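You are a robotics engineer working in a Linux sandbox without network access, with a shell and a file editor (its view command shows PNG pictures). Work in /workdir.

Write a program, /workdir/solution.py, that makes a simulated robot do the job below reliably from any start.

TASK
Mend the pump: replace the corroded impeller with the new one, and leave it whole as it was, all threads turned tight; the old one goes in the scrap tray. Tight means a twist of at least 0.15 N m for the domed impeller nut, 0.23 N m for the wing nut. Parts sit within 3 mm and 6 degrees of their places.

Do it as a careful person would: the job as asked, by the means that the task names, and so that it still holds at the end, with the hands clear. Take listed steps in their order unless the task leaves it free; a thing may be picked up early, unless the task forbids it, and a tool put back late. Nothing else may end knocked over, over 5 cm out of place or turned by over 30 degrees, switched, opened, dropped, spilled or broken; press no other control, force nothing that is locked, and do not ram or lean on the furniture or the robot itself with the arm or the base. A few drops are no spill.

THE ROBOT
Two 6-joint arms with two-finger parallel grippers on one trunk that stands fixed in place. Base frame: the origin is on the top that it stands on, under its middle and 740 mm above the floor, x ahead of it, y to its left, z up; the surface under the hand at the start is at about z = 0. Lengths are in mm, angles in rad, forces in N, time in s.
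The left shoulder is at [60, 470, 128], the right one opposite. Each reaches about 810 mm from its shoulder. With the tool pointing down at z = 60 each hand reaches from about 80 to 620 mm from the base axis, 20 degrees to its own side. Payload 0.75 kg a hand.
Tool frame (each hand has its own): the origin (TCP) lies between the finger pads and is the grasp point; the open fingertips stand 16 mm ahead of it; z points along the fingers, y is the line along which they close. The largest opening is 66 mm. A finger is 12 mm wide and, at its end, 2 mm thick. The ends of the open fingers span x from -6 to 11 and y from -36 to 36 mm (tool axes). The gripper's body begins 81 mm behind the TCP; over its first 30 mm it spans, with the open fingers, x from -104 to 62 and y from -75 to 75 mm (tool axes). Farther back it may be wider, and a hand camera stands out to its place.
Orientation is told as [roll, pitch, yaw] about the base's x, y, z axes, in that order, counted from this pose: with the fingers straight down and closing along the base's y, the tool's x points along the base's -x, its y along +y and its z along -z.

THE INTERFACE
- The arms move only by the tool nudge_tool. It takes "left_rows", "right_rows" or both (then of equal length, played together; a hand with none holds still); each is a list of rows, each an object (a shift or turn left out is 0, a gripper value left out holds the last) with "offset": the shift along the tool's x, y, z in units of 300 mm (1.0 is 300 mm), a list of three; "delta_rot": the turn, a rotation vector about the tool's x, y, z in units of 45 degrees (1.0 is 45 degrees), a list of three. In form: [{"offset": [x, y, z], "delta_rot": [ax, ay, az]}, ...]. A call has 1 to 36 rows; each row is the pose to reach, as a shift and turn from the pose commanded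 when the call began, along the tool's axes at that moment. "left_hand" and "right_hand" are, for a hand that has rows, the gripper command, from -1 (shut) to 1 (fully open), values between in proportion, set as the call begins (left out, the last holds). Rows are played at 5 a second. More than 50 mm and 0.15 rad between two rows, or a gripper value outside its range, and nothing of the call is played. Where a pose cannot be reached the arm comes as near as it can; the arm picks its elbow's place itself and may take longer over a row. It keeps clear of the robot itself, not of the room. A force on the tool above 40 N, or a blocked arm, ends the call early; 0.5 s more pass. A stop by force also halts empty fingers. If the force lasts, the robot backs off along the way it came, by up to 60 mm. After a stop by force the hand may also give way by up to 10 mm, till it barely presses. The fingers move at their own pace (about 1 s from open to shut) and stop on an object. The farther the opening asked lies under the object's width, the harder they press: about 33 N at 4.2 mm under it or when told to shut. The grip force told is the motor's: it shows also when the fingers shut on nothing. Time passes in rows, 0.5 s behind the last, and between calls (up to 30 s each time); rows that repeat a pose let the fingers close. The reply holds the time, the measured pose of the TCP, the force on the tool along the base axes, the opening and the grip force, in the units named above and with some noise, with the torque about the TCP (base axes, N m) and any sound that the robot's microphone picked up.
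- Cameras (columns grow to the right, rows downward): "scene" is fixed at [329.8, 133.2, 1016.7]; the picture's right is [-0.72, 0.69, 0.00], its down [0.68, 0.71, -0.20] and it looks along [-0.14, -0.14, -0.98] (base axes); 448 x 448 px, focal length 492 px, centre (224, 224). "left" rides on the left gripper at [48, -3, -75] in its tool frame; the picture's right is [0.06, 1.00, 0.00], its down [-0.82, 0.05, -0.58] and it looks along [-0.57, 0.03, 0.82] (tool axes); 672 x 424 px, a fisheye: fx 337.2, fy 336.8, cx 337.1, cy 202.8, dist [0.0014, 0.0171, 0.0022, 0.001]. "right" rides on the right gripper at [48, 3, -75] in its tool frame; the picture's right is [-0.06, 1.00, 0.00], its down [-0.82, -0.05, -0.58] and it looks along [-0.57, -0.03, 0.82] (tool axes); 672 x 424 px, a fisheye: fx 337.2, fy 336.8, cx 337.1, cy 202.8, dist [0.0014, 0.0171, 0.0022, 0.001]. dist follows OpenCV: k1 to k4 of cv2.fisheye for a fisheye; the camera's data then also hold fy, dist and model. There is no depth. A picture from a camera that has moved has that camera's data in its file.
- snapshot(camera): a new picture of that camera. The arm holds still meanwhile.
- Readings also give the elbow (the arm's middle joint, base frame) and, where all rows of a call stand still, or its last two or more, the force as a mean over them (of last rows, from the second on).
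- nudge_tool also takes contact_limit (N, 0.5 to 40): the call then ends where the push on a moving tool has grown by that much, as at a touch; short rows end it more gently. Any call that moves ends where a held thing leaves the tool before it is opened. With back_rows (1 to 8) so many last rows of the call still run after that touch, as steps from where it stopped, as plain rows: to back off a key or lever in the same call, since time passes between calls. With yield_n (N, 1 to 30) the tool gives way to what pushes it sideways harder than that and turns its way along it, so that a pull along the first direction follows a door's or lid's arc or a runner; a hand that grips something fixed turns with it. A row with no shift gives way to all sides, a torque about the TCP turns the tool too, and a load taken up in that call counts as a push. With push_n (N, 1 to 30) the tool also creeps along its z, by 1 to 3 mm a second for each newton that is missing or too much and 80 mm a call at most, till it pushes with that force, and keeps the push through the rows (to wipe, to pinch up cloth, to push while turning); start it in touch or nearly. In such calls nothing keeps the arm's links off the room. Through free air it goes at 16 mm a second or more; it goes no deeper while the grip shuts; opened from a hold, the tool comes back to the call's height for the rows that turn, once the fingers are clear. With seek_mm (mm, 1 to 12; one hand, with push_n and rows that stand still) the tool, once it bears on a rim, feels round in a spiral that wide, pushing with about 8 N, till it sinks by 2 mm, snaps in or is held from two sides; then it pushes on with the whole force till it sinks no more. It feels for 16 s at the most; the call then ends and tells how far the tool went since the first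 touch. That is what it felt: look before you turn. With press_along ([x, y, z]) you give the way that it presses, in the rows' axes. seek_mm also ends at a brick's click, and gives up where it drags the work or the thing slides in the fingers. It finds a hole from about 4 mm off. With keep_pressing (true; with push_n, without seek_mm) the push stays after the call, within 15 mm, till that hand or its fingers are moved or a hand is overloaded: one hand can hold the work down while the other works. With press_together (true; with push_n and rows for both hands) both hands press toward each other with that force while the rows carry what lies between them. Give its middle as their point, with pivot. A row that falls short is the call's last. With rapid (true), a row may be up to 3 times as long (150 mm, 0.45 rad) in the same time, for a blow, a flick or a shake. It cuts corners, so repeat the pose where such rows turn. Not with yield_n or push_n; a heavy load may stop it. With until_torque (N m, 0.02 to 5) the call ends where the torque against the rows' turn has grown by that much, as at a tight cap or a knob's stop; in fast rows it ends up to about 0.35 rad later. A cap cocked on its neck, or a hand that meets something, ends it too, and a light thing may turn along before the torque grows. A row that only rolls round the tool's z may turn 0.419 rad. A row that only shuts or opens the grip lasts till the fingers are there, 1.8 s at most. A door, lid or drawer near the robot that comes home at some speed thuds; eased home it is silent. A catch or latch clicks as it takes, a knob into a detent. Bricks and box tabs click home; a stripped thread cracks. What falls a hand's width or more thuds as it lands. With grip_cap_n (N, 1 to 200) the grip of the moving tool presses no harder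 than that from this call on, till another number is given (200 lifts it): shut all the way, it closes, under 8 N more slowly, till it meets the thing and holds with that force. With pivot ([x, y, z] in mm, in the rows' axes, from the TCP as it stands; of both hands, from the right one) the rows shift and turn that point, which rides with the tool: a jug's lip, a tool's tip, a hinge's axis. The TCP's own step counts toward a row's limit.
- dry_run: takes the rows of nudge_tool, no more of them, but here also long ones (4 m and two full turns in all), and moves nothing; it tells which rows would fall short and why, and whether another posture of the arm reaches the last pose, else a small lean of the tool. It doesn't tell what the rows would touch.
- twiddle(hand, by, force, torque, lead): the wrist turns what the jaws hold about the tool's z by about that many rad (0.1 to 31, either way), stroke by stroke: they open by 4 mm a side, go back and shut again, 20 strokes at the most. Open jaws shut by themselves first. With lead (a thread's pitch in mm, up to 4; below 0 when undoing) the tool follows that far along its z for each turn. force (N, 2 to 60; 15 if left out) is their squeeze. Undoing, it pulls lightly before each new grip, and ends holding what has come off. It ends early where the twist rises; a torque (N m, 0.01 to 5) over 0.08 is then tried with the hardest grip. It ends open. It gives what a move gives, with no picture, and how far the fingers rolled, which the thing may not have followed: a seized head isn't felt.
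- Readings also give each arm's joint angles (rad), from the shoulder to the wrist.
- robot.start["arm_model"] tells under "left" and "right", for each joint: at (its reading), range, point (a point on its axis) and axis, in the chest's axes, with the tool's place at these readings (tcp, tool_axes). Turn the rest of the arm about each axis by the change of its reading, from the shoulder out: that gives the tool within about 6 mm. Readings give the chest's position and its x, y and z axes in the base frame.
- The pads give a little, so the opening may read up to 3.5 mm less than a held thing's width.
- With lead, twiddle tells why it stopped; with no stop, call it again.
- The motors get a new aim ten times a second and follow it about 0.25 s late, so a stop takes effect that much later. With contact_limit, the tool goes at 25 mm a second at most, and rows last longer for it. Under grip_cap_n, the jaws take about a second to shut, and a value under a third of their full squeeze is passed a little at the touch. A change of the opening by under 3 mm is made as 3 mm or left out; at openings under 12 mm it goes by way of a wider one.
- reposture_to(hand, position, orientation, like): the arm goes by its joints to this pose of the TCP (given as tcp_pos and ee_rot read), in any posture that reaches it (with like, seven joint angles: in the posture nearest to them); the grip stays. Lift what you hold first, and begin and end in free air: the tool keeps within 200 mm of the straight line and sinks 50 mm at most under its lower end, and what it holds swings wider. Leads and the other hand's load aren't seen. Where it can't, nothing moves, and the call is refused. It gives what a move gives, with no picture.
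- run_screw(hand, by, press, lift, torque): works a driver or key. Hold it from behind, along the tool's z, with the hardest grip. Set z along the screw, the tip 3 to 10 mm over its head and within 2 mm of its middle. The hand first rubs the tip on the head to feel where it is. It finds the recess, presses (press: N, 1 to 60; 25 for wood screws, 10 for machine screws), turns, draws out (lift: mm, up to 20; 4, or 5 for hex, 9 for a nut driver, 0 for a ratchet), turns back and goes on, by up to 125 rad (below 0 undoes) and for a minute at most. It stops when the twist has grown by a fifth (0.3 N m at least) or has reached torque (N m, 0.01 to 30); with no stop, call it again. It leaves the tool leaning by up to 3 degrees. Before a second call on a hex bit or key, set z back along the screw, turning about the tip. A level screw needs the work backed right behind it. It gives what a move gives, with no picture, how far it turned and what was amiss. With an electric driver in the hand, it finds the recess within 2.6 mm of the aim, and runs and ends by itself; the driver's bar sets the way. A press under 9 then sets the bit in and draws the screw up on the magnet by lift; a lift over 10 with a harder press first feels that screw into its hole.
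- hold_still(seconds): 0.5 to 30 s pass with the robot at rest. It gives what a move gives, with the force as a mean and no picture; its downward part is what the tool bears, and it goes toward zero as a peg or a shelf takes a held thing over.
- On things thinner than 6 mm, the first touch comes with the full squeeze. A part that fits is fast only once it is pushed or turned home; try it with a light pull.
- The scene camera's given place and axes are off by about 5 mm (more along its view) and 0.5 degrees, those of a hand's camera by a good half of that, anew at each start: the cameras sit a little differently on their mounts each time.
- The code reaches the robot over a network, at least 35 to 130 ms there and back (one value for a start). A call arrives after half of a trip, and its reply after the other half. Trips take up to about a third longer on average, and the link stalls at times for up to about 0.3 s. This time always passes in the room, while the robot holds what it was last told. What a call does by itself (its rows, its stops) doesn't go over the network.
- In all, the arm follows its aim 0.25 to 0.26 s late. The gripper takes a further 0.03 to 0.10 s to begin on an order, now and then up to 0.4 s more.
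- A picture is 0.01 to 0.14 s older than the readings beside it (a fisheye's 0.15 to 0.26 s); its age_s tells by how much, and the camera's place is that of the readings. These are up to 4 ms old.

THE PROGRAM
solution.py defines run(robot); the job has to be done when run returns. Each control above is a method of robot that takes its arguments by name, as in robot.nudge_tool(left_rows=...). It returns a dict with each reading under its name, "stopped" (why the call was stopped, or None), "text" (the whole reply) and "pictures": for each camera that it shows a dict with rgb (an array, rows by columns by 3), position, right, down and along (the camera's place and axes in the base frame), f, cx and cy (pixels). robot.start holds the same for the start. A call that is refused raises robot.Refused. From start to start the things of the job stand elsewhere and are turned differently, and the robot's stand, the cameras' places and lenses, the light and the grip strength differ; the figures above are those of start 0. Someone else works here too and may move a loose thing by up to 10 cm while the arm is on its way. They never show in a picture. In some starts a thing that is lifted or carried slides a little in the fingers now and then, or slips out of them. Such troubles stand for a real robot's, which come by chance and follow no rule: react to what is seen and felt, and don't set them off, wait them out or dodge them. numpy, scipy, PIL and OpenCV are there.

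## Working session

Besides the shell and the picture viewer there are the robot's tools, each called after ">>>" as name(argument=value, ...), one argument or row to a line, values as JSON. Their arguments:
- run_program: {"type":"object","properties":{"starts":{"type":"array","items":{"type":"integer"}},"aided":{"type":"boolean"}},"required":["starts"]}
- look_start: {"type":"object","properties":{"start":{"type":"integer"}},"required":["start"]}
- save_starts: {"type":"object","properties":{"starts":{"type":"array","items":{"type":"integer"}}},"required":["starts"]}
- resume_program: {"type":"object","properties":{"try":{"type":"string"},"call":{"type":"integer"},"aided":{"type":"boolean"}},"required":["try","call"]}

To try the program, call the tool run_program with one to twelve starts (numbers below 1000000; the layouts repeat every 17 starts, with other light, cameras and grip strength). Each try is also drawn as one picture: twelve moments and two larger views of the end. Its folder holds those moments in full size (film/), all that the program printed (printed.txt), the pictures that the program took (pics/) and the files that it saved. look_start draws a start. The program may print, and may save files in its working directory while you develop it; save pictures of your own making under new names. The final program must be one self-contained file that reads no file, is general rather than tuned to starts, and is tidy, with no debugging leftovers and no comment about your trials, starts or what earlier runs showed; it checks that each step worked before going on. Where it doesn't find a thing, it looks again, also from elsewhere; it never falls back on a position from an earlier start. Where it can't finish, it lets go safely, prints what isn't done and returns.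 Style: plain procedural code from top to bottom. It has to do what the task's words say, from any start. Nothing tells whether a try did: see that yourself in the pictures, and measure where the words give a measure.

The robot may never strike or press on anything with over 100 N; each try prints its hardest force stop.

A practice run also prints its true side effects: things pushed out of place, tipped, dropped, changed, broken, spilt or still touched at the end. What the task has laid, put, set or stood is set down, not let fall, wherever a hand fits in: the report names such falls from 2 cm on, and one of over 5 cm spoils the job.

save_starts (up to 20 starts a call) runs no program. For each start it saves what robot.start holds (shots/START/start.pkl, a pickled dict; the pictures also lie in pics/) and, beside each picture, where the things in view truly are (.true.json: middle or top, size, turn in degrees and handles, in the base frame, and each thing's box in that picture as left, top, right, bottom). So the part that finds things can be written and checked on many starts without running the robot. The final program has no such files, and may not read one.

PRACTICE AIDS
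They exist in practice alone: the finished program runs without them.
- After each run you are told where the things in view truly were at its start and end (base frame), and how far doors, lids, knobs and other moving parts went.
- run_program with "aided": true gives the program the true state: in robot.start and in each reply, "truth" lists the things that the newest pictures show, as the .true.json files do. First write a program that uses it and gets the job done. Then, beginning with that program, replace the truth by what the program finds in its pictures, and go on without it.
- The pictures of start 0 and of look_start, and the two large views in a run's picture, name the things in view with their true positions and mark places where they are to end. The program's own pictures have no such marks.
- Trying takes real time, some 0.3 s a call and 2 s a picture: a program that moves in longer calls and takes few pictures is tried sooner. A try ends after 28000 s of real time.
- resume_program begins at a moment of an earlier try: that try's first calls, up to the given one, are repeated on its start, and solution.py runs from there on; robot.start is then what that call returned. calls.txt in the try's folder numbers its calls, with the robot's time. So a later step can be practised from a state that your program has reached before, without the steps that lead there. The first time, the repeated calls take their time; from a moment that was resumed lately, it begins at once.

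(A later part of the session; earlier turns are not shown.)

```bash
cd /workdir; ls dev runs; wc -l dev/*.py
```

```text
dev:
ba.py
ba1.py
ba2.py
ba3.py
ba4.py
ba5.py
base.py
core.py
dbg.py
e1.py
e2.py
e3.py
e4.py
fing.py
fing2.py
mont.py
vis.py
x1.py
x2.py
x3.py

runs:
002_start6
003_start6
004_start6
005_start6
006_start6
007_start6
008_start1
   19 dev/ba.py
   36 dev/ba1.py
   25 dev/ba2.py
   32 dev/ba3.py
   24 dev/ba4.py
   48 dev/ba5.py
   32 dev/base.py
  554 dev/core.py
   55 dev/dbg.py
   23 dev/e1.py
   24 dev/e2.py
   32 dev/e3.py
   16 dev/e4.py
   17 dev/fing.py
   48 dev/fing2.py
   19 dev/mont.py
  184 dev/vis.py
   27 dev/x1.py
   21 dev/x2.py
   10 dev/x3.py
 1246 total
```

```bash
cd /workdir; cat dev/core.py
```

```text
"""Mend the pump: swap the corroded impeller for the new one and close the pump again."""
from types import SimpleNamespace

import cv2
import numpy as np
from numpy.linalg import inv, norm
from scipy.spatial import ConvexHull
from scipy.spatial.transform import Rotation

PI = np.pi
HANDS = ('left', 'right')
DOWN = np.diag([-1.0, 1.0, -1.0])
JOINTS = [0, 1, 3, 4, 5, 6]
FRICTION = np.array([4.8, 9.0, 9.0, 3.5, 2.5, 5.0]) * 1e-3
S = SimpleNamespace()


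class Failed(Exception):
    """A step that could not be done."""


# ---------------------------------------------------------------- poses

def rot(v):
    return cv2.Rodrigues(np.array(v, float))[0]


def rotvec(R):
    return Rotation.from_matrix(R).as_rotvec()


def frame(p=(0, 0, 0), R=np.eye(3)):
    T = np.eye(4)
    T[:3, :3], T[:3, 3] = R, p
    return T


def upright(p, yaw=0.0):
    return frame(p, rot([0, 0, yaw]))


def downward(p, yaw=0.0):
    return frame(p, rot([0, 0, yaw]) @ DOWN)


def apply(T, P):
    return np.asarray(P, float) @ T[:3, :3].T + T[:3, 3]


def squared(M):
    u, _, v = np.linalg.svd(M)
    return u @ v


def twist(x, c=np.zeros(3)):
    """Shift x[:3] and turn x[3:] about the point c."""
    R = rot(x[3:])
    return frame(c - R @ c + x[:3], R)


def untwist(T, c=np.zeros(3)):
    return np.r_[apply(T, c) - c, rotvec(T[:3, :3])]


def gap(T, goal):
    """The shift and turn from T to the goal, in the base's axes."""
    return np.r_[goal[:3, 3] - T[:3, 3], rotvec(goal[:3, :3] @ T[:3, :3].T)]


def wrap(a, period=2 * PI):
    return (a + period / 2) % period - period / 2


def heading(T):
    """Yaw of a frame, upright or downward, taken from its y axis."""
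    return np.arctan2(-T[0, 1], T[1, 1])


def lean(T):
    return np.arccos(np.clip(T[2, 2], -1, 1))


def raised(T, dz):
    return frame([0, 0, dz]) @ T


# ---------------------------------------------------------------- shapes
# An outline is an array of points with their tangents; a solid is a set of bounding planes.

def arc(c, r, z, n, a0=0.0, a1=2 * PI):
    a = a0 + (a1 - a0) * (np.arange(n) + 0.5) / n
    return np.c_[c[0] + r * np.cos(a), c[1] + r * np.sin(a), np.full(n, z), -np.sin(a), np.cos(a), np.zeros(n)]


def line(a, b, n):
    a, b = np.array(a, float), np.array(b, float)
    return np.c_[a + np.outer((np.arange(n) + 0.5) / n, b - a), np.tile((b - a) / norm(b - a), (n, 1))]


def loop(xy, z, n):
    return np.vstack([line([*xy[i - 1], z], [*xy[i], z], n) for i in range(len(xy))])


def corners(x0, x1, y0, y1):
    return np.array([[x0, y0], [x1, y0], [x1, y1], [x0, y1]], float)


def lozenge(z, big=43.2, small=11.2):
    b = np.arccos((big - small) / STUD)
    c, s = np.cos(b), np.sin(b)
    half = np.vstack([arc((STUD, 0), small, z, 10, -b, b), line([STUD + small * c, small * s, z], [big * c, big * s, z], 20),
                      arc((0, 0), big, z, 22, b, PI - b), line([-big * c, big * s, z], [-STUD - small * c, small * s, z], 20)])
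    return np.vstack([half, half * [-1, -1, 1, -1, -1, 1]])


def solid(P, grow=-0.5):
    planes = np.unique(np.round(ConvexHull(np.array(P, float)).equations, 4), axis=0)
    planes[:, 3] -= grow
    return planes


def prism(xy, z0, z1, grow=-0.5):
    return solid([[p[0], p[1], z] for p in xy for z in (z0, z1)], grow)


def drum(c, r, z0, z1, grow=-0.5):
    return prism(arc(c, r, 0, 20), z0, z1, grow)


def moved_edges(T, M):
    return np.c_[apply(T, M[:, :3]), M[:, 3:] @ T[:3, :3].T]


def moved_solids(T, solids):
    back = inv(T)
    return [planes @ back for planes in solids]


def hidden(P, eye, solids):
    """Which of the points P a solid hides from the eye."""
    out = np.zeros(len(P), bool)
    for planes in solids:
        a, b = P @ planes[:, :3].T + planes[:, 3], eye @ planes[:, :3].T + planes[:, 3]
        t = a / np.where(a == b, 1e-9, a - b)
        enter = np.where((a > 0) & (b <= 0), t, 0).max(1)
        leave = np.where((a <= 0) & (b > 0), t, 1).min(1)
        out |= (enter < leave) & ~((a > 0) & (b > 0)).any(1)
    return out


def shape(edges, solids=(), posts=(), middle=(0, 0, 0)):
    """A thing's outline, what of it blocks the view, and its round posts (x, y, radius, foot, top)."""
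    return SimpleNamespace(edges=np.vstack(edges), solids=list(solids), posts=list(posts), middle=np.array(middle, float))


def joined(*placed):
    """Several shapes, each with its pose, as one."""
    return shape([moved_edges(T, s.edges) for s, T in placed],
                 [p for s, T in placed for p in moved_solids(T, s.solids)],
                 [(*apply(T, [x, y, 0])[:2], r, z0 + T[2, 3], z1 + T[2, 3]) for s, T in placed for x, y, r, z0, z1 in s.posts],
                 apply(placed[0][1], placed[0][0].middle))


def finger_edges(width):
    out = []
    for s in (-1, 1):
        y = s * width / 2
        out += [line([8.3, y, 16.3], [-1.25, y, 16.3], 14)[1:-1], line([-1.25, y, 16.3], [-19.67, y + s * 5.12, -35], 30),
                line([8.5, y + s * 2.03, 16.3], [15.77, y + s * 17.99, -20], 24)]
    return shape(out)


def finger_solids(width, grow=1.0):
    front = [(8.5, 0, 16.3), (-1.3, 0, 16.3), (8.5, 2, 16.3), (-1.3, 2, 16.3), (-24, 6, -47), (-24, 29, -47), (21, 29, -47), (21, 6, -47)]
    root = [(x, d, z) for x, z in ((-24, -47), (21, -47), (30, -55), (30, -81), (-24, -81)) for d in (6, 33)]
    return [solid([(x, s * (width / 2 + d), z) for x, d, z in part], grow) for s in (-1, 1) for part in (front, root)]


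# ---------------------------------------------------------------- pictures

def project(pic, P):
    """Pixels of points given in the camera's axes."""
    P = np.atleast_2d(P)
    if pic.dist is None:
        return P[:, :2] / np.maximum(P[:, 2:], 1e-3) * pic.f + pic.centre
    r = np.hypot(P[:, 0], P[:, 1]) + 1e-9
    a = np.arctan2(r, P[:, 2])
    return P[:, :2] * (a * np.polyval(pic.dist, a * a) / r)[:, None] * pic.f + pic.centre


def sight(pic, uv):
    """Unit rays of pixels, in the camera's axes."""
    m = (np.atleast_2d(uv) - pic.centre) / pic.f
    if pic.dist is None:
        return np.c_[m, np.ones(len(m))] / np.sqrt(1 + (m * m).sum(1))[:, None]
    a = r = norm(m, axis=1) + 1e-9
    for _ in range(8):
        a = r / np.polyval(pic.dist, a * a)
    return np.c_[m * (np.sin(a) / r)[:, None], np.cos(a)]


def on_level(pic, uv, z):
    """Where the rays of pixels meet the height z."""
    d = sight(pic, uv) @ pic.pose[:3, :3].T
    return pic.pose[:3, 3] + d * ((z - pic.pose[2, 3]) / np.minimum(d[:, 2], -1e-3))[:, None]


def in_picture(pic, uv, margin=3):
    return ((uv > margin) & (uv < np.array(pic.rgb.shape[1::-1]) - 1 - margin)).all(1)


def picture(raw, hand=None):
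    pic = SimpleNamespace(rgb=np.asarray(raw['rgb']), hand=hand, centre=np.array([raw['cx'], raw['cy']]), blocks=[], grain=None)
    pic.f = np.array([raw['f'], raw.get('fy', raw['f'])])
    pic.dist = np.r_[np.array(raw['dist'])[::-1], 1.0] if 'dist' in raw else None
    pic.pose = pic.told = frame(raw['position'], squared(np.array([raw['right'], raw['down'], raw['along']]).T))
    pic.tones = cv2.GaussianBlur(16 * np.sqrt(pic.rgb.astype(np.float32) + 4), (0, 0), 0.7)
    if hand:
        pic.q, pic.width = S.arms[hand].q, S.now[hand + '_width']
        place_camera(pic)
    return pic


def place_camera(pic):
    """Give a hand's picture its camera pose by the present calibration."""
    pic.pose = camera_pose(pic, S.x)
    pic.mount = mount(pic.hand, S.x)
    pic.tool = pic.pose @ inv(pic.mount)
    pic.blocks = moved_solids(inv(pic.mount), finger_solids(pic.width))


def snapshot(camera):
    raw = S.robot.snapshot(camera=camera)['pictures'][camera]
    return picture(raw, camera if camera in HANDS else None)


def in_view(pic, T, thing):
    """The outline of a thing at T (in the camera's axes) that this picture can show."""
    eye = inv(T)[:3, 3]
    parts = [thing.edges]
    for x, y, r, z0, z1 in thing.posts:
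        d = eye[:2] - [x, y]
        if norm(d) > 1.3 * r:
            for a in np.arctan2(d[1], d[0]) + np.array([-1, 1]) * np.arccos(r / norm(d)):
                p = [x + r * np.cos(a), y + r * np.sin(a)]
                parts.append(line([*p, z0], [*p, z1], max(2, int((z1 - z0) / 1.5))))
    M = np.vstack(parts)
    uv, _, stretch = drawn(pic, T, M)
    M = M[in_picture(pic, uv) & (stretch * norm(M[:, :3] - eye, axis=1) > 0.25 * pic.f[0])]
    return M[~hidden(M[:, :3], eye, thing.solids + moved_solids(inv(T), pic.blocks))]


def drawn(pic, T, M):
    """Pixels, normals and pixels per millimetre of an outline."""
    P = apply(T, M[:, :3])
    uv = project(pic, P)
    t = (project(pic, P + 0.1 * M[:, 3:] @ T[:3, :3].T) - uv) * 10
    stretch = norm(t, axis=1) + 1e-9
    return uv, np.c_[-t[:, 1], t[:, 0]] / stretch[:, None], stretch


def nearest_edges(pic, uv, n, sigma):
    """Distance along each normal to the likeliest edge, and a weight for it."""
    reach = int(2.5 * sigma + 2)
    s = np.arange(-reach, reach + 0.1, 0.5)
    cut = 0
    for side in (-1.5, 0, 1.5):
        q = (uv[:, None] + s[None, :, None] * n[:, None] + side * (n[:, ::-1] * [1, -1])[:, None]).astype(np.float32)
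        cut = cut + cv2.remap(pic.tones, q[..., 0], q[..., 1], cv2.INTER_LINEAR, borderMode=cv2.BORDER_REPLICATE) / 3
    s, m = s[2:-2], norm(cut[:, 4:] - cut[:, :-4], axis=2) / 2
    mid = m[:, 1:-1]
    merit = np.where((mid >= m[:, :-2]) & (mid > m[:, 2:]) & (mid > 2.5), np.sqrt(mid) * np.exp(-0.5 * (s[1:-1] / sigma) ** 2), 0)
    i, j = np.arange(len(uv)), merit.argmax(1) + 1
    a, b, c = m[i, j - 1], m[i, j], m[i, j + 1]
    weight = np.where(merit.max(1) > 0, np.minimum(b / 12, 1), 0)
    return np.where(weight > 0, s[j] + 0.25 * (a - c) / np.minimum(a - 2 * b + c, -1e-6), 0), weight


def refine(pic, T, thing, spread, sigmas=(3, 2, 1.5, 1, 1, 1), about=None):
    """Fit the pose T (in the camera's axes) of a thing to the picture's edges; spread is its doubt about the pose `about`."""
    c = thing.middle
    prior = inv(np.diag(np.square(spread)) if np.ndim(spread) == 1 else spread)
    back = inv(T if about is None else about)
    steps = np.diag([1e-2] * 3 + [1e-4] * 3)
    for sigma in sigmas:
        M = in_view(pic, T, thing)
        if len(M) < 12:
            return SimpleNamespace(T=T, score=0.0, count=0, info=np.zeros((6, 6)), edges=M)
        uv, n, _ = drawn(pic, T, M)
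        off, weight = nearest_edges(pic, uv, n, sigma)
        J = np.array([((project(pic, apply(T @ twist(e, c), M[:, :3])) - uv) * n).sum(1) / e.sum() for e in steps]).T
        x0, x = untwist(back @ T, c), np.zeros(6)
        for _ in range(5):
            w = 0.5 * weight / (1 + ((off - J @ x) / (0.5 * sigma)) ** 2) / sigma ** 2
            info = J.T @ (J * w[:, None])
            x = np.linalg.solve(info + prior, J.T @ (w * off) - prior @ x0)
        T = T @ twist(x, c)
    score = np.mean(np.sqrt(weight) * np.exp(-0.5 * ((off - J @ x) / 0.7) ** 2))
    return SimpleNamespace(T=T, score=score, count=len(M), info=info, edges=M)


def best_shifts(pic, T, thing, reach, keep=1):
    """Slide a thing's outline over the picture: the best matches, each as (merit, pose)."""
    if pic.grain is None:
        gx, gy = (cv2.Sobel(pic.tones, cv2.CV_32F, *d) / 8 for d in ((1, 0), (0, 1)))
        a, b, c = (gx * gx).sum(2), (gx * gy).sum(2), (gy * gy).sum(2)
        pic.grain = cv2.GaussianBlur(np.dstack([a - c, 2 * b]) / (a + c + 30)[..., None], (0, 0), 1.2)
    M = in_view(pic, T, thing)
    if len(M) < 12:
        return []
    uv, n, _ = drawn(pic, T, M[::1 + len(M) // 200])
    grain = cv2.copyMakeBorder(pic.grain, reach, reach, reach, reach, cv2.BORDER_CONSTANT)
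    size = 2 * reach + 1
    merit = np.zeros((size, size), np.float32)
    for (u, v), (a, b) in zip(np.round(uv).astype(int), n):
        merit += grain[v:v + size, u:u + size] @ np.float32([a * a - b * b, 2 * a * b]) / len(uv)
    out, middle = [], apply(T, thing.middle)
    for _ in range(keep):
        v, u = np.unravel_index(merit.argmax(), merit.shape)
        ray = sight(pic, project(pic, middle) + [u - reach, v - reach])[0]
        out.append((merit[v, u], frame(ray * norm(middle) - middle) @ T))
        merit[max(v - 4, 0):v + 5, max(u - 4, 0):u + 5] = -1
    return out


def search(pic, guesses, thing, reach, spread, tries=4):
    """The best fit of a thing near any of the guessed poses (in the camera's axes)."""
    found = sorted((m for T in guesses for m in best_shifts(pic, T, thing, reach, 2)), key=lambda m: -m[0])
    fits = [refine(pic, T, thing, spread, (4, 3, 2, 1.5, 1, 1, 1)) for _, T in found[:tries]]
    return max(fits, key=lambda f: f.score, default=SimpleNamespace(T=guesses[0], score=0.0, count=0))


# ---------------------------------------------------------------- the arms
# S.x holds, for each arm, six joint offsets, two sags and six errors of the camera's mount; then the pump's x, y and yaw.

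def forward(hand, q):
    """The tool's pose at these joint angles, and its Jacobian."""
    arm = S.arms[hand]
    T, axes = S.chest, []
    for axis, point, turn in zip(arm.axes, arm.points, q - arm.at):
        axes.append((T[:3, :3] @ axis, apply(T, point)))
        T = T @ twist(np.r_[0, 0, 0, axis * turn], point)
    T = T @ arm.tool
    a, p = np.array(axes).transpose(1, 0, 2)
    return T, np.hstack([np.cross(a, T[:3, 3] - p), a]).T


def read_joints(hand):
    """Joint angles from the pose reading, which is finer than the joints' own."""
    goal = read_pose(hand)
    q = np.array(S.now[hand + '_joint angles'])[JOINTS]
    weights = np.array([1, 1, 1, 100, 100, 100])
    for _ in range(3):
        T, J = forward(hand, q)
        J = J * weights[:, None]
        q = q + np.linalg.solve(J.T @ J + 100 * np.eye(6), J.T @ (gap(T, goal) * weights))
    return q


def read_pose(hand):
    return frame(S.now[hand + '_tcp_pos'], Rotation.from_euler('xyz', S.now[hand + '_ee_rot']).as_matrix() @ DOWN)


def true_pose(hand, q, x):
    """The tool's pose and Jacobian at these readings, with the joints' offsets and sag."""
    own = x[14 * HANDS.index(hand):]
    q = q + own[:6]
    lever = forward(hand, q)[1][2, 1:3] / 400
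    return forward(hand, q + np.r_[0, own[6:8] * lever, 0, 0, 0])


def mount(hand, x):
    return twist(x[14 * HANDS.index(hand) + 8:][:6], S.arms[hand].mount[:3, 3]) @ S.arms[hand].mount


def camera_pose(pic, x):
    read = pic.told @ inv(S.arms[pic.hand].mount)
    return true_pose(pic.hand, pic.q, x)[0] @ inv(forward(pic.hand, pic.q)[0]) @ read @ mount(pic.hand, x)


def tool(hand):
    return true_pose(hand, S.arms[hand].q, S.x)[0]


def pump_pose(x=None):
    x = S.x if x is None else x
    return upright([x[28], x[29], 0], x[30])


def foresee(expect, c):
    """How the pose expect(x) changes with the calibration, as twists about c."""
    T = expect(S.x)
    back = inv(T)
    steps = np.diag(np.where(np.diag(S.P) > 0.1, 1e-2, 1e-4))
    return T, np.array([untwist(back @ expect(S.x + e), c) / e.sum() for e in steps]).T


def learn(expect, fit, c, slack):
    """Take a fitted pose into the calibration (an iterated Kalman step)."""
    noise = inv(fit.info + np.diag([1e-3] * 3 + [1.0] * 3)) + np.diag(np.square(slack))
    before = S.x
    for _ in range(2):
        T, H = foresee(expect, c)
        gain = S.P @ H.T @ inv(H @ S.P @ H.T + noise)
        S.x = before + gain @ (untwist(inv(T) @ fit.T, c) + H @ (S.x - before))
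    S.P = S.P - gain @ H @ S.P


def solve_arm(hand, goal, q):
    """The readings at which the tool truly stands at the goal, going on from q; None if out of reach."""
    for _ in range(25):
        T, J = true_pose(hand, q, S.x)
        miss = gap(T, goal)
        if norm(miss[:3]) < 0.02 and norm(miss[3:]) < 1e-4:
            limits = S.arms[hand].limits
            return q if ((q > limits[:, 0] + 0.04) & (q < limits[:, 1] - 0.04)).all() and q[2] > 0.2 else None
        step = np.linalg.lstsq(J, miss, rcond=None)[0]
        q = q + step * min(1, 0.4 / np.abs(step).max())
    return None


def call(control, **arguments):
    reply = getattr(S.robot, control)(**arguments)
    S.now.update(reply)
    for hand in HANDS:
        S.arms[hand].q = read_joints(hand)
    return reply


def as_row(T):
    return {'offset': (T[:3, 3] / 300).tolist(), 'delta_rot': (rotvec(T[:3, :3]) / (PI / 4)).tolist()}


def nudge(hand, rows, opening=None, **options):
    if opening is not None:
        options[hand + '_hand'] = float(np.clip(opening / 33 - 1, -1, 1))
    return call('nudge_tool', **{hand + '_rows': rows}, **options)


def play(hand, path, held=False, **options):
    """Lead the joints through a path, each commanded ahead by its droop and, unless the hand is held by something, its friction."""
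    arm = S.arms[hand]
    back, rows = inv(forward(hand, arm.aim)[0]), []
    start = last = arm.q
    ahead = np.zeros(6) if held else np.clip(arm.aim - arm.q - arm.droop, -FRICTION, FRICTION)
    for point in path:
        going = held | (np.abs(point - last) > 0.0007)
        last, ahead = np.where(going, point, last), np.where(going, np.sign(point - last) * FRICTION * (not held), ahead)
        rows.append(as_row(back @ forward(hand, last + ahead + arm.droop)[0]))
    reply = nudge(hand, rows, **options)
    arm.aim = arm.q + arm.droop if reply['stopped'] else last + ahead + arm.droop
    if not held and not reply['stopped']:
        lead = arm.aim - arm.q - arm.droop
        slid = (arm.q - start) * np.sign(ahead) > 0.0015
        arm.droop = arm.droop + lead - np.where(slid, np.sign(ahead) * FRICTION, np.clip(lead, -FRICTION, FRICTION))
    return reply


def route(hand, goal, step, start=None, q=None):
    """Joint angles along the straight way to the goal, rolling whichever way the wrist allows; None if there is none."""
    start = tool(hand) if start is None else start
    q = S.arms[hand].q if q is None else q
    D = start[:3, :3].T @ goal[:3, :3]
    roll = np.arctan2(D[1, 0] - D[0, 1], D[0, 0] + D[1, 1])
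    tip = rotvec(D @ rot([0, 0, -roll]))
    shift = goal[:3, 3] - start[:3, 3]
    for roll in (roll, roll - np.copysign(2 * PI, roll)):
        n = int(max(norm(shift) / step, np.hypot(norm(tip), roll) / 0.11)) + 1
        path = [q]
        for s in np.arange(1, n + 1) / n:
            between = frame(start[:3, 3] + s * shift, start[:3, :3] @ rot(s * tip) @ rot([0, 0, s * roll]))
            path.append(solve_arm(hand, between, path[-1]))
            if path[-1] is None:
                break
        else:
            return path[1:]
    return None


def move(hand, goal, within=None, step=30.0, **options):
    """Go straight to the goal; with `within`, correct until the tool is that near."""
    for attempt in range(6):
        path = route(hand, goal, step)
        if path is None:
            raise Failed(f'the {hand} arm cannot reach {goal[:3, 3].round()}')
        path += path[-1:] * (2 if len(path) > 1 else 1)
        for i in range(0, len(path), 25):
            reply = play(hand, path[i:i + 25], **options)
            if reply['stopped']:
                return reply
        miss = untwist(inv(goal) @ tool(hand))
        if within is None or norm(miss[:3]) + 40 * norm(miss[3:]) < within + 0.25:
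            break
    return reply


def roll(hand, angle, pitch=0.0, step=0.39, wait=0, **options):
    """Turn the wrist alone, following a thread of this pitch; a positive angle screws in."""
    arm = S.arms[hand]
    n = int(abs(angle) / step) + 1
    turns = [frame([0, 0, a * pitch / (2 * PI)], rot([0, 0, a])) for a in np.arange(1, n + 1) * angle / n]
    rows = [{}] * wait + [{'offset': [0, 0, T[2, 3] / 300], 'delta_rot': [0, 0, angle * (i + 1) / n / (PI / 4)]} for i, T in enumerate(turns)]
    reply = nudge(hand, rows, **options)
    J = forward(hand, arm.aim)
    arm.aim = arm.aim + np.linalg.solve(J[1], np.r_[J[0][:3, 2] * turns[-1][2, 3], J[0][:3, 2] * angle])
    if reply['stopped']:
        arm.aim[5] = arm.q[5] + arm.droop[5]
    return reply


def grip(hand, opening, **options):
    return nudge(hand, [{}], opening, **options)[hand + '_width']


def wake(robot):
    S.robot, S.now, S.arms = robot, dict(robot.start), {}
    S.chest = frame(np.round(S.now['chest position']), squared(np.array(S.now['chest axes']).T))
    for hand in HANDS:
        model = S.now['arm_model'][hand]
        axes, points, at, limits = (np.array(model[k], float)[JOINTS] for k in ('axis', 'point', 'at', 'range'))
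        S.arms[hand] = SimpleNamespace(axes=axes / norm(axes, axis=1)[:, None], points=points, at=at, limits=limits,
                                       q=at, aim=at, droop=np.zeros(6),
                                       tool=frame(model['tcp'], squared(np.array(model['tool_axes']).T)),
                                       mount=inv(read_pose(hand)) @ picture(S.now['pictures'][hand]).told)
    S.x = np.zeros(31)
    S.P = np.diag(np.square(2 * [0.015, 0.015, 0.02, 0.04, 0.04, 0.05, 0.01, 0.01, 2.5, 2.5, 2.5, 0.005, 0.005, 0.005] + [30, 30, 0.2]))


def calibrate_mount(pic):
    """Find how the camera sits on the hand from the outline of the open fingers."""
    fingers = finger_edges(pic.width)
    pic.blocks = []
    fit = search(pic, [frame([0, 0, dz]) @ inv(pic.mount) for dz in (-4, 0, 4)], fingers, 22, [3, 3, 3, 0.006, 0.006, 0.006])
    if fit.score > 0.6:
        learn(lambda x: inv(mount(pic.hand, x)), fit, fingers.middle, [0.1, 0.1, 0.1, 0.002, 0.002, 0.002])
    place_camera(pic)
    return fit


# ---------------------------------------------------------------- the parts
# The pump's frame: origin on the bench under the shaft, x along the studs, y toward the outlet.

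STUD = 58.0
O = (0, 0)
BOLTS = [(a * 55, b * 50.2) for a in (-1, 1) for b in (-1, 1)]
MOTOR = shape([loop(corners(-66.5, 66.5, -61.7, 61.7), z, 24) for z in (0, 6)] + [lozenge(85)[::2]]
              + [loop(arc(c, 6.8, 0, 6, -PI / 6, 11 * PI / 6)[:, :2], 12.2, 2) for c in BOLTS],
              [prism(corners(-66.5, 66.5, -61.7, 61.7), -5, 6, -0.3), drum(O, 44, 6, 85), prism(lozenge(0)[::4], 85, 96),
               prism(corners(-19, 19, -61, -40), 28, 72)], middle=(0, 0, 125))
CASING = shape([lozenge(28.7), arc(O, 17.6, 56.5, 50), arc(O, 13.9, 56.5, 44), loop(corners(-3.1, 3.1, -43.6, -30), 29.8, 4)],
               [prism(lozenge(0)[::4], 0, 6), prism(lozenge(0)[::4], 25.5, 28.7), drum(O, 42, 0, 28.7), drum(O, 17.6, 28, 56.5),
                prism(corners(-10, 10, 40, 66), 5, 25), drum((STUD, 0), 9, 0, 31), drum((-STUD, 0), 9, 0, 31)],
               [(0, 0, 17.6, 31, 55)], (0, 0, 40))
WING_HUB = shape([arc(O, 8.4, 10.4, 24)], [drum(O, 8.5, 0, 10.4), prism(corners(-17, 17, -2, 2), 4, 22)], middle=(0, 0, 10))
```

```bash
cd /workdir; cat dev/dbg.py dev/x3.py; cat dev/x2.py
```

```text
# ---------------------------------------------------------------- debugging (never in the final program)
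import pickle, copy
np.set_printoptions(precision=2, suppress=True, linewidth=170)
LOG = []
_snapshot = snapshot
def snapshot(camera):
    pic = _snapshot(camera)
    rec = {k: v for k, v in vars(pic).items() if k not in ('tones', 'grain', 'rgb')}
    rec['jpg'] = cv2.imencode('.png', pic.rgb)[1]
    rec['x'] = S.x.copy(); rec['t'] = S.now['t']; rec['tag'] = getattr(S, 'tag', '')
    pic.n = len(LOG)
    if not LOG: pickle.dump((S.arms, S.chest), open('arms.pkl', 'wb'))
    LOG.append(1); pickle.dump(rec, open('pics.pkl', 'ab'))
    return pic
def show(h, tag=''):
    r = S.now; T = tool(h)
    print(f"[{tag}] t {r['t']} p {T[:3,3]} tilt {np.degrees(T[:2,2])} yaw {np.degrees(heading(T)):.1f} q6 {S.arms[h].q[5]:.2f} F {r[h+'_wrist_force']} T {r[h+'_torque']} w {r[h+'_width']} g {r[h+'_gripper_force']} stop {r['stopped']}")
def extra(reply):
    known = ('t:', 'left_', 'right_', 'chest', 'left joints', 'right joints')
    print('   >>', ' | '.join(l for l in reply['text'].split('\n') if not l.startswith(known)))
def truth(name=None, cam='scene'):
    r = S.robot.snapshot(camera=cam)
    return [(t['name'], t.get('centre'), t['yaw'], t.get('tilt')) for t in r.get('truth', []) if name is None or name in t['name']]
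def overlay(pic, fit, name):
    im = cv2.resize(np.ascontiguousarray(pic.rgb[:, :, ::-1]), None, fx=2, fy=2, interpolation=cv2.INTER_CUBIC)
    if fit.count:
        for u, v in project(pic, apply(fit.T, fit.edges[:, :3])): cv2.circle(im, (int(round(2 * u + .5)), int(round(2 * v + .5))), 0, (0, 255, 0), -1)
    cv2.imwrite(f'ov_{getattr(pic, "n", 0):03d}_{name}.jpg', im, [1, 92])
def save_state(name):
    pickle.dump({k: v for k, v in vars(S).items() if k not in ('robot', 'now')}, open(name, 'wb'))
def load_state(robot, path):
    vars(S).update(pickle.load(open(path, 'rb'))); S.robot = robot; S.now = dict(robot.start)
def see_pump(pic, thing, wide=False):
    expect = lambda x: inv(camera_pose(pic, x)) @ pump_pose(x)
    T, H = foresee(expect, thing.middle)
    slack = np.array([0.5, 0.5, 0.4, 0.003, 0.003, 0.003])
    spread = H @ S.P @ H.T + np.diag(np.square(2 * slack))
    if wide:
        fit = search(pic, [T @ twist(np.array([0, 0, dz, 0, 0, a]), thing.middle) for dz in (-7, 7) for a in (-.09, -.03, .03, .09)], thing, 60, [8, 8, 8, .05, .05, .05], 6)
    else:
        fit = search(pic, [T], thing, 10, spread, 2)
    print('pump fit', round(fit.score, 2), fit.count, untwist(inv(T) @ fit.T, thing.middle) * [1, 1, 1, 57, 57, 57])
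    overlay(pic, fit, 'pump')
    if fit.score > .45:
        learn(expect, fit, thing.middle, slack); place_camera(pic)
    return pic.pose @ fit.T
_play = play
def play(hand, path, **options):
    arm = S.arms[hand]; q0 = arm.q
    r = _play(hand, path, **options)
    if getattr(S, 'verbose', 0):
        print('   play', len(path), 'asked', ((path[-1] - q0) * 1e3).round(1), 'miss', ((arm.q - path[-1]) * 1e3).round(1), 'droop', (arm.droop * 1e3).round(1), 'mm', norm(forward(hand, arm.q)[0][:3, 3] - forward(hand, path[-1])[0][:3, 3]).round(2))
    return r
def run(robot):
    wake(robot); S.verbose = 1
    h = 'left'; rng = np.random.default_rng(1)
    for k in range(14):
        p = np.array([200, 150, 200]) + rng.normal(size=3) * (30 if k % 2 == 0 else 3)
        if k % 2: p = tool(h)[:3, 3] + [0, 0, -20]
        print(k); move(h, downward(p, -1.0), within=.3, step=8 if k % 2 else 30)
    for a in (1.5, -1.5):
        try: roll(h, a, 1.25); show(h)
        except robot.Refused as e: print(e)
def run(robot):
    load_state(robot, '/workdir/runs/006_start6/state.pkl')
    h = 'left'
    S.now.update(robot.hold_still(seconds=.5)); show(h, 'start')
    T0 = tool(h); S.verbose = 1
    roll(h, -0.3, step=.015); show(h, 'slow')
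    roll(h, -PI + .3); show(h, 'st0')
    for k in range(1, 19):
        roll(h, PI, wait=3, opening=41); show(h, 'back')
        if k == 1: move(h, raised(T0, .625 * k), within=.4)
        else: move(h, raised(T0, .625 * k))
        S.verbose = 0
        roll(h, -PI, wait=5, opening=0); show(h, f'st{k}')
        if k >= 7:
            T = tool(h); move(h, raised(T, 3)); show(h, 'pull'); dz = tool(h)[2, 3] - T[2, 3]
            snapshot(h)
            if dz > 2.2: break
            move(h, T)
    move(h, raised(tool(h), 12), step=4); show(h, 'up'); print(truth('wing'))
    snapshot(h)
    save_state('state.pkl')
```

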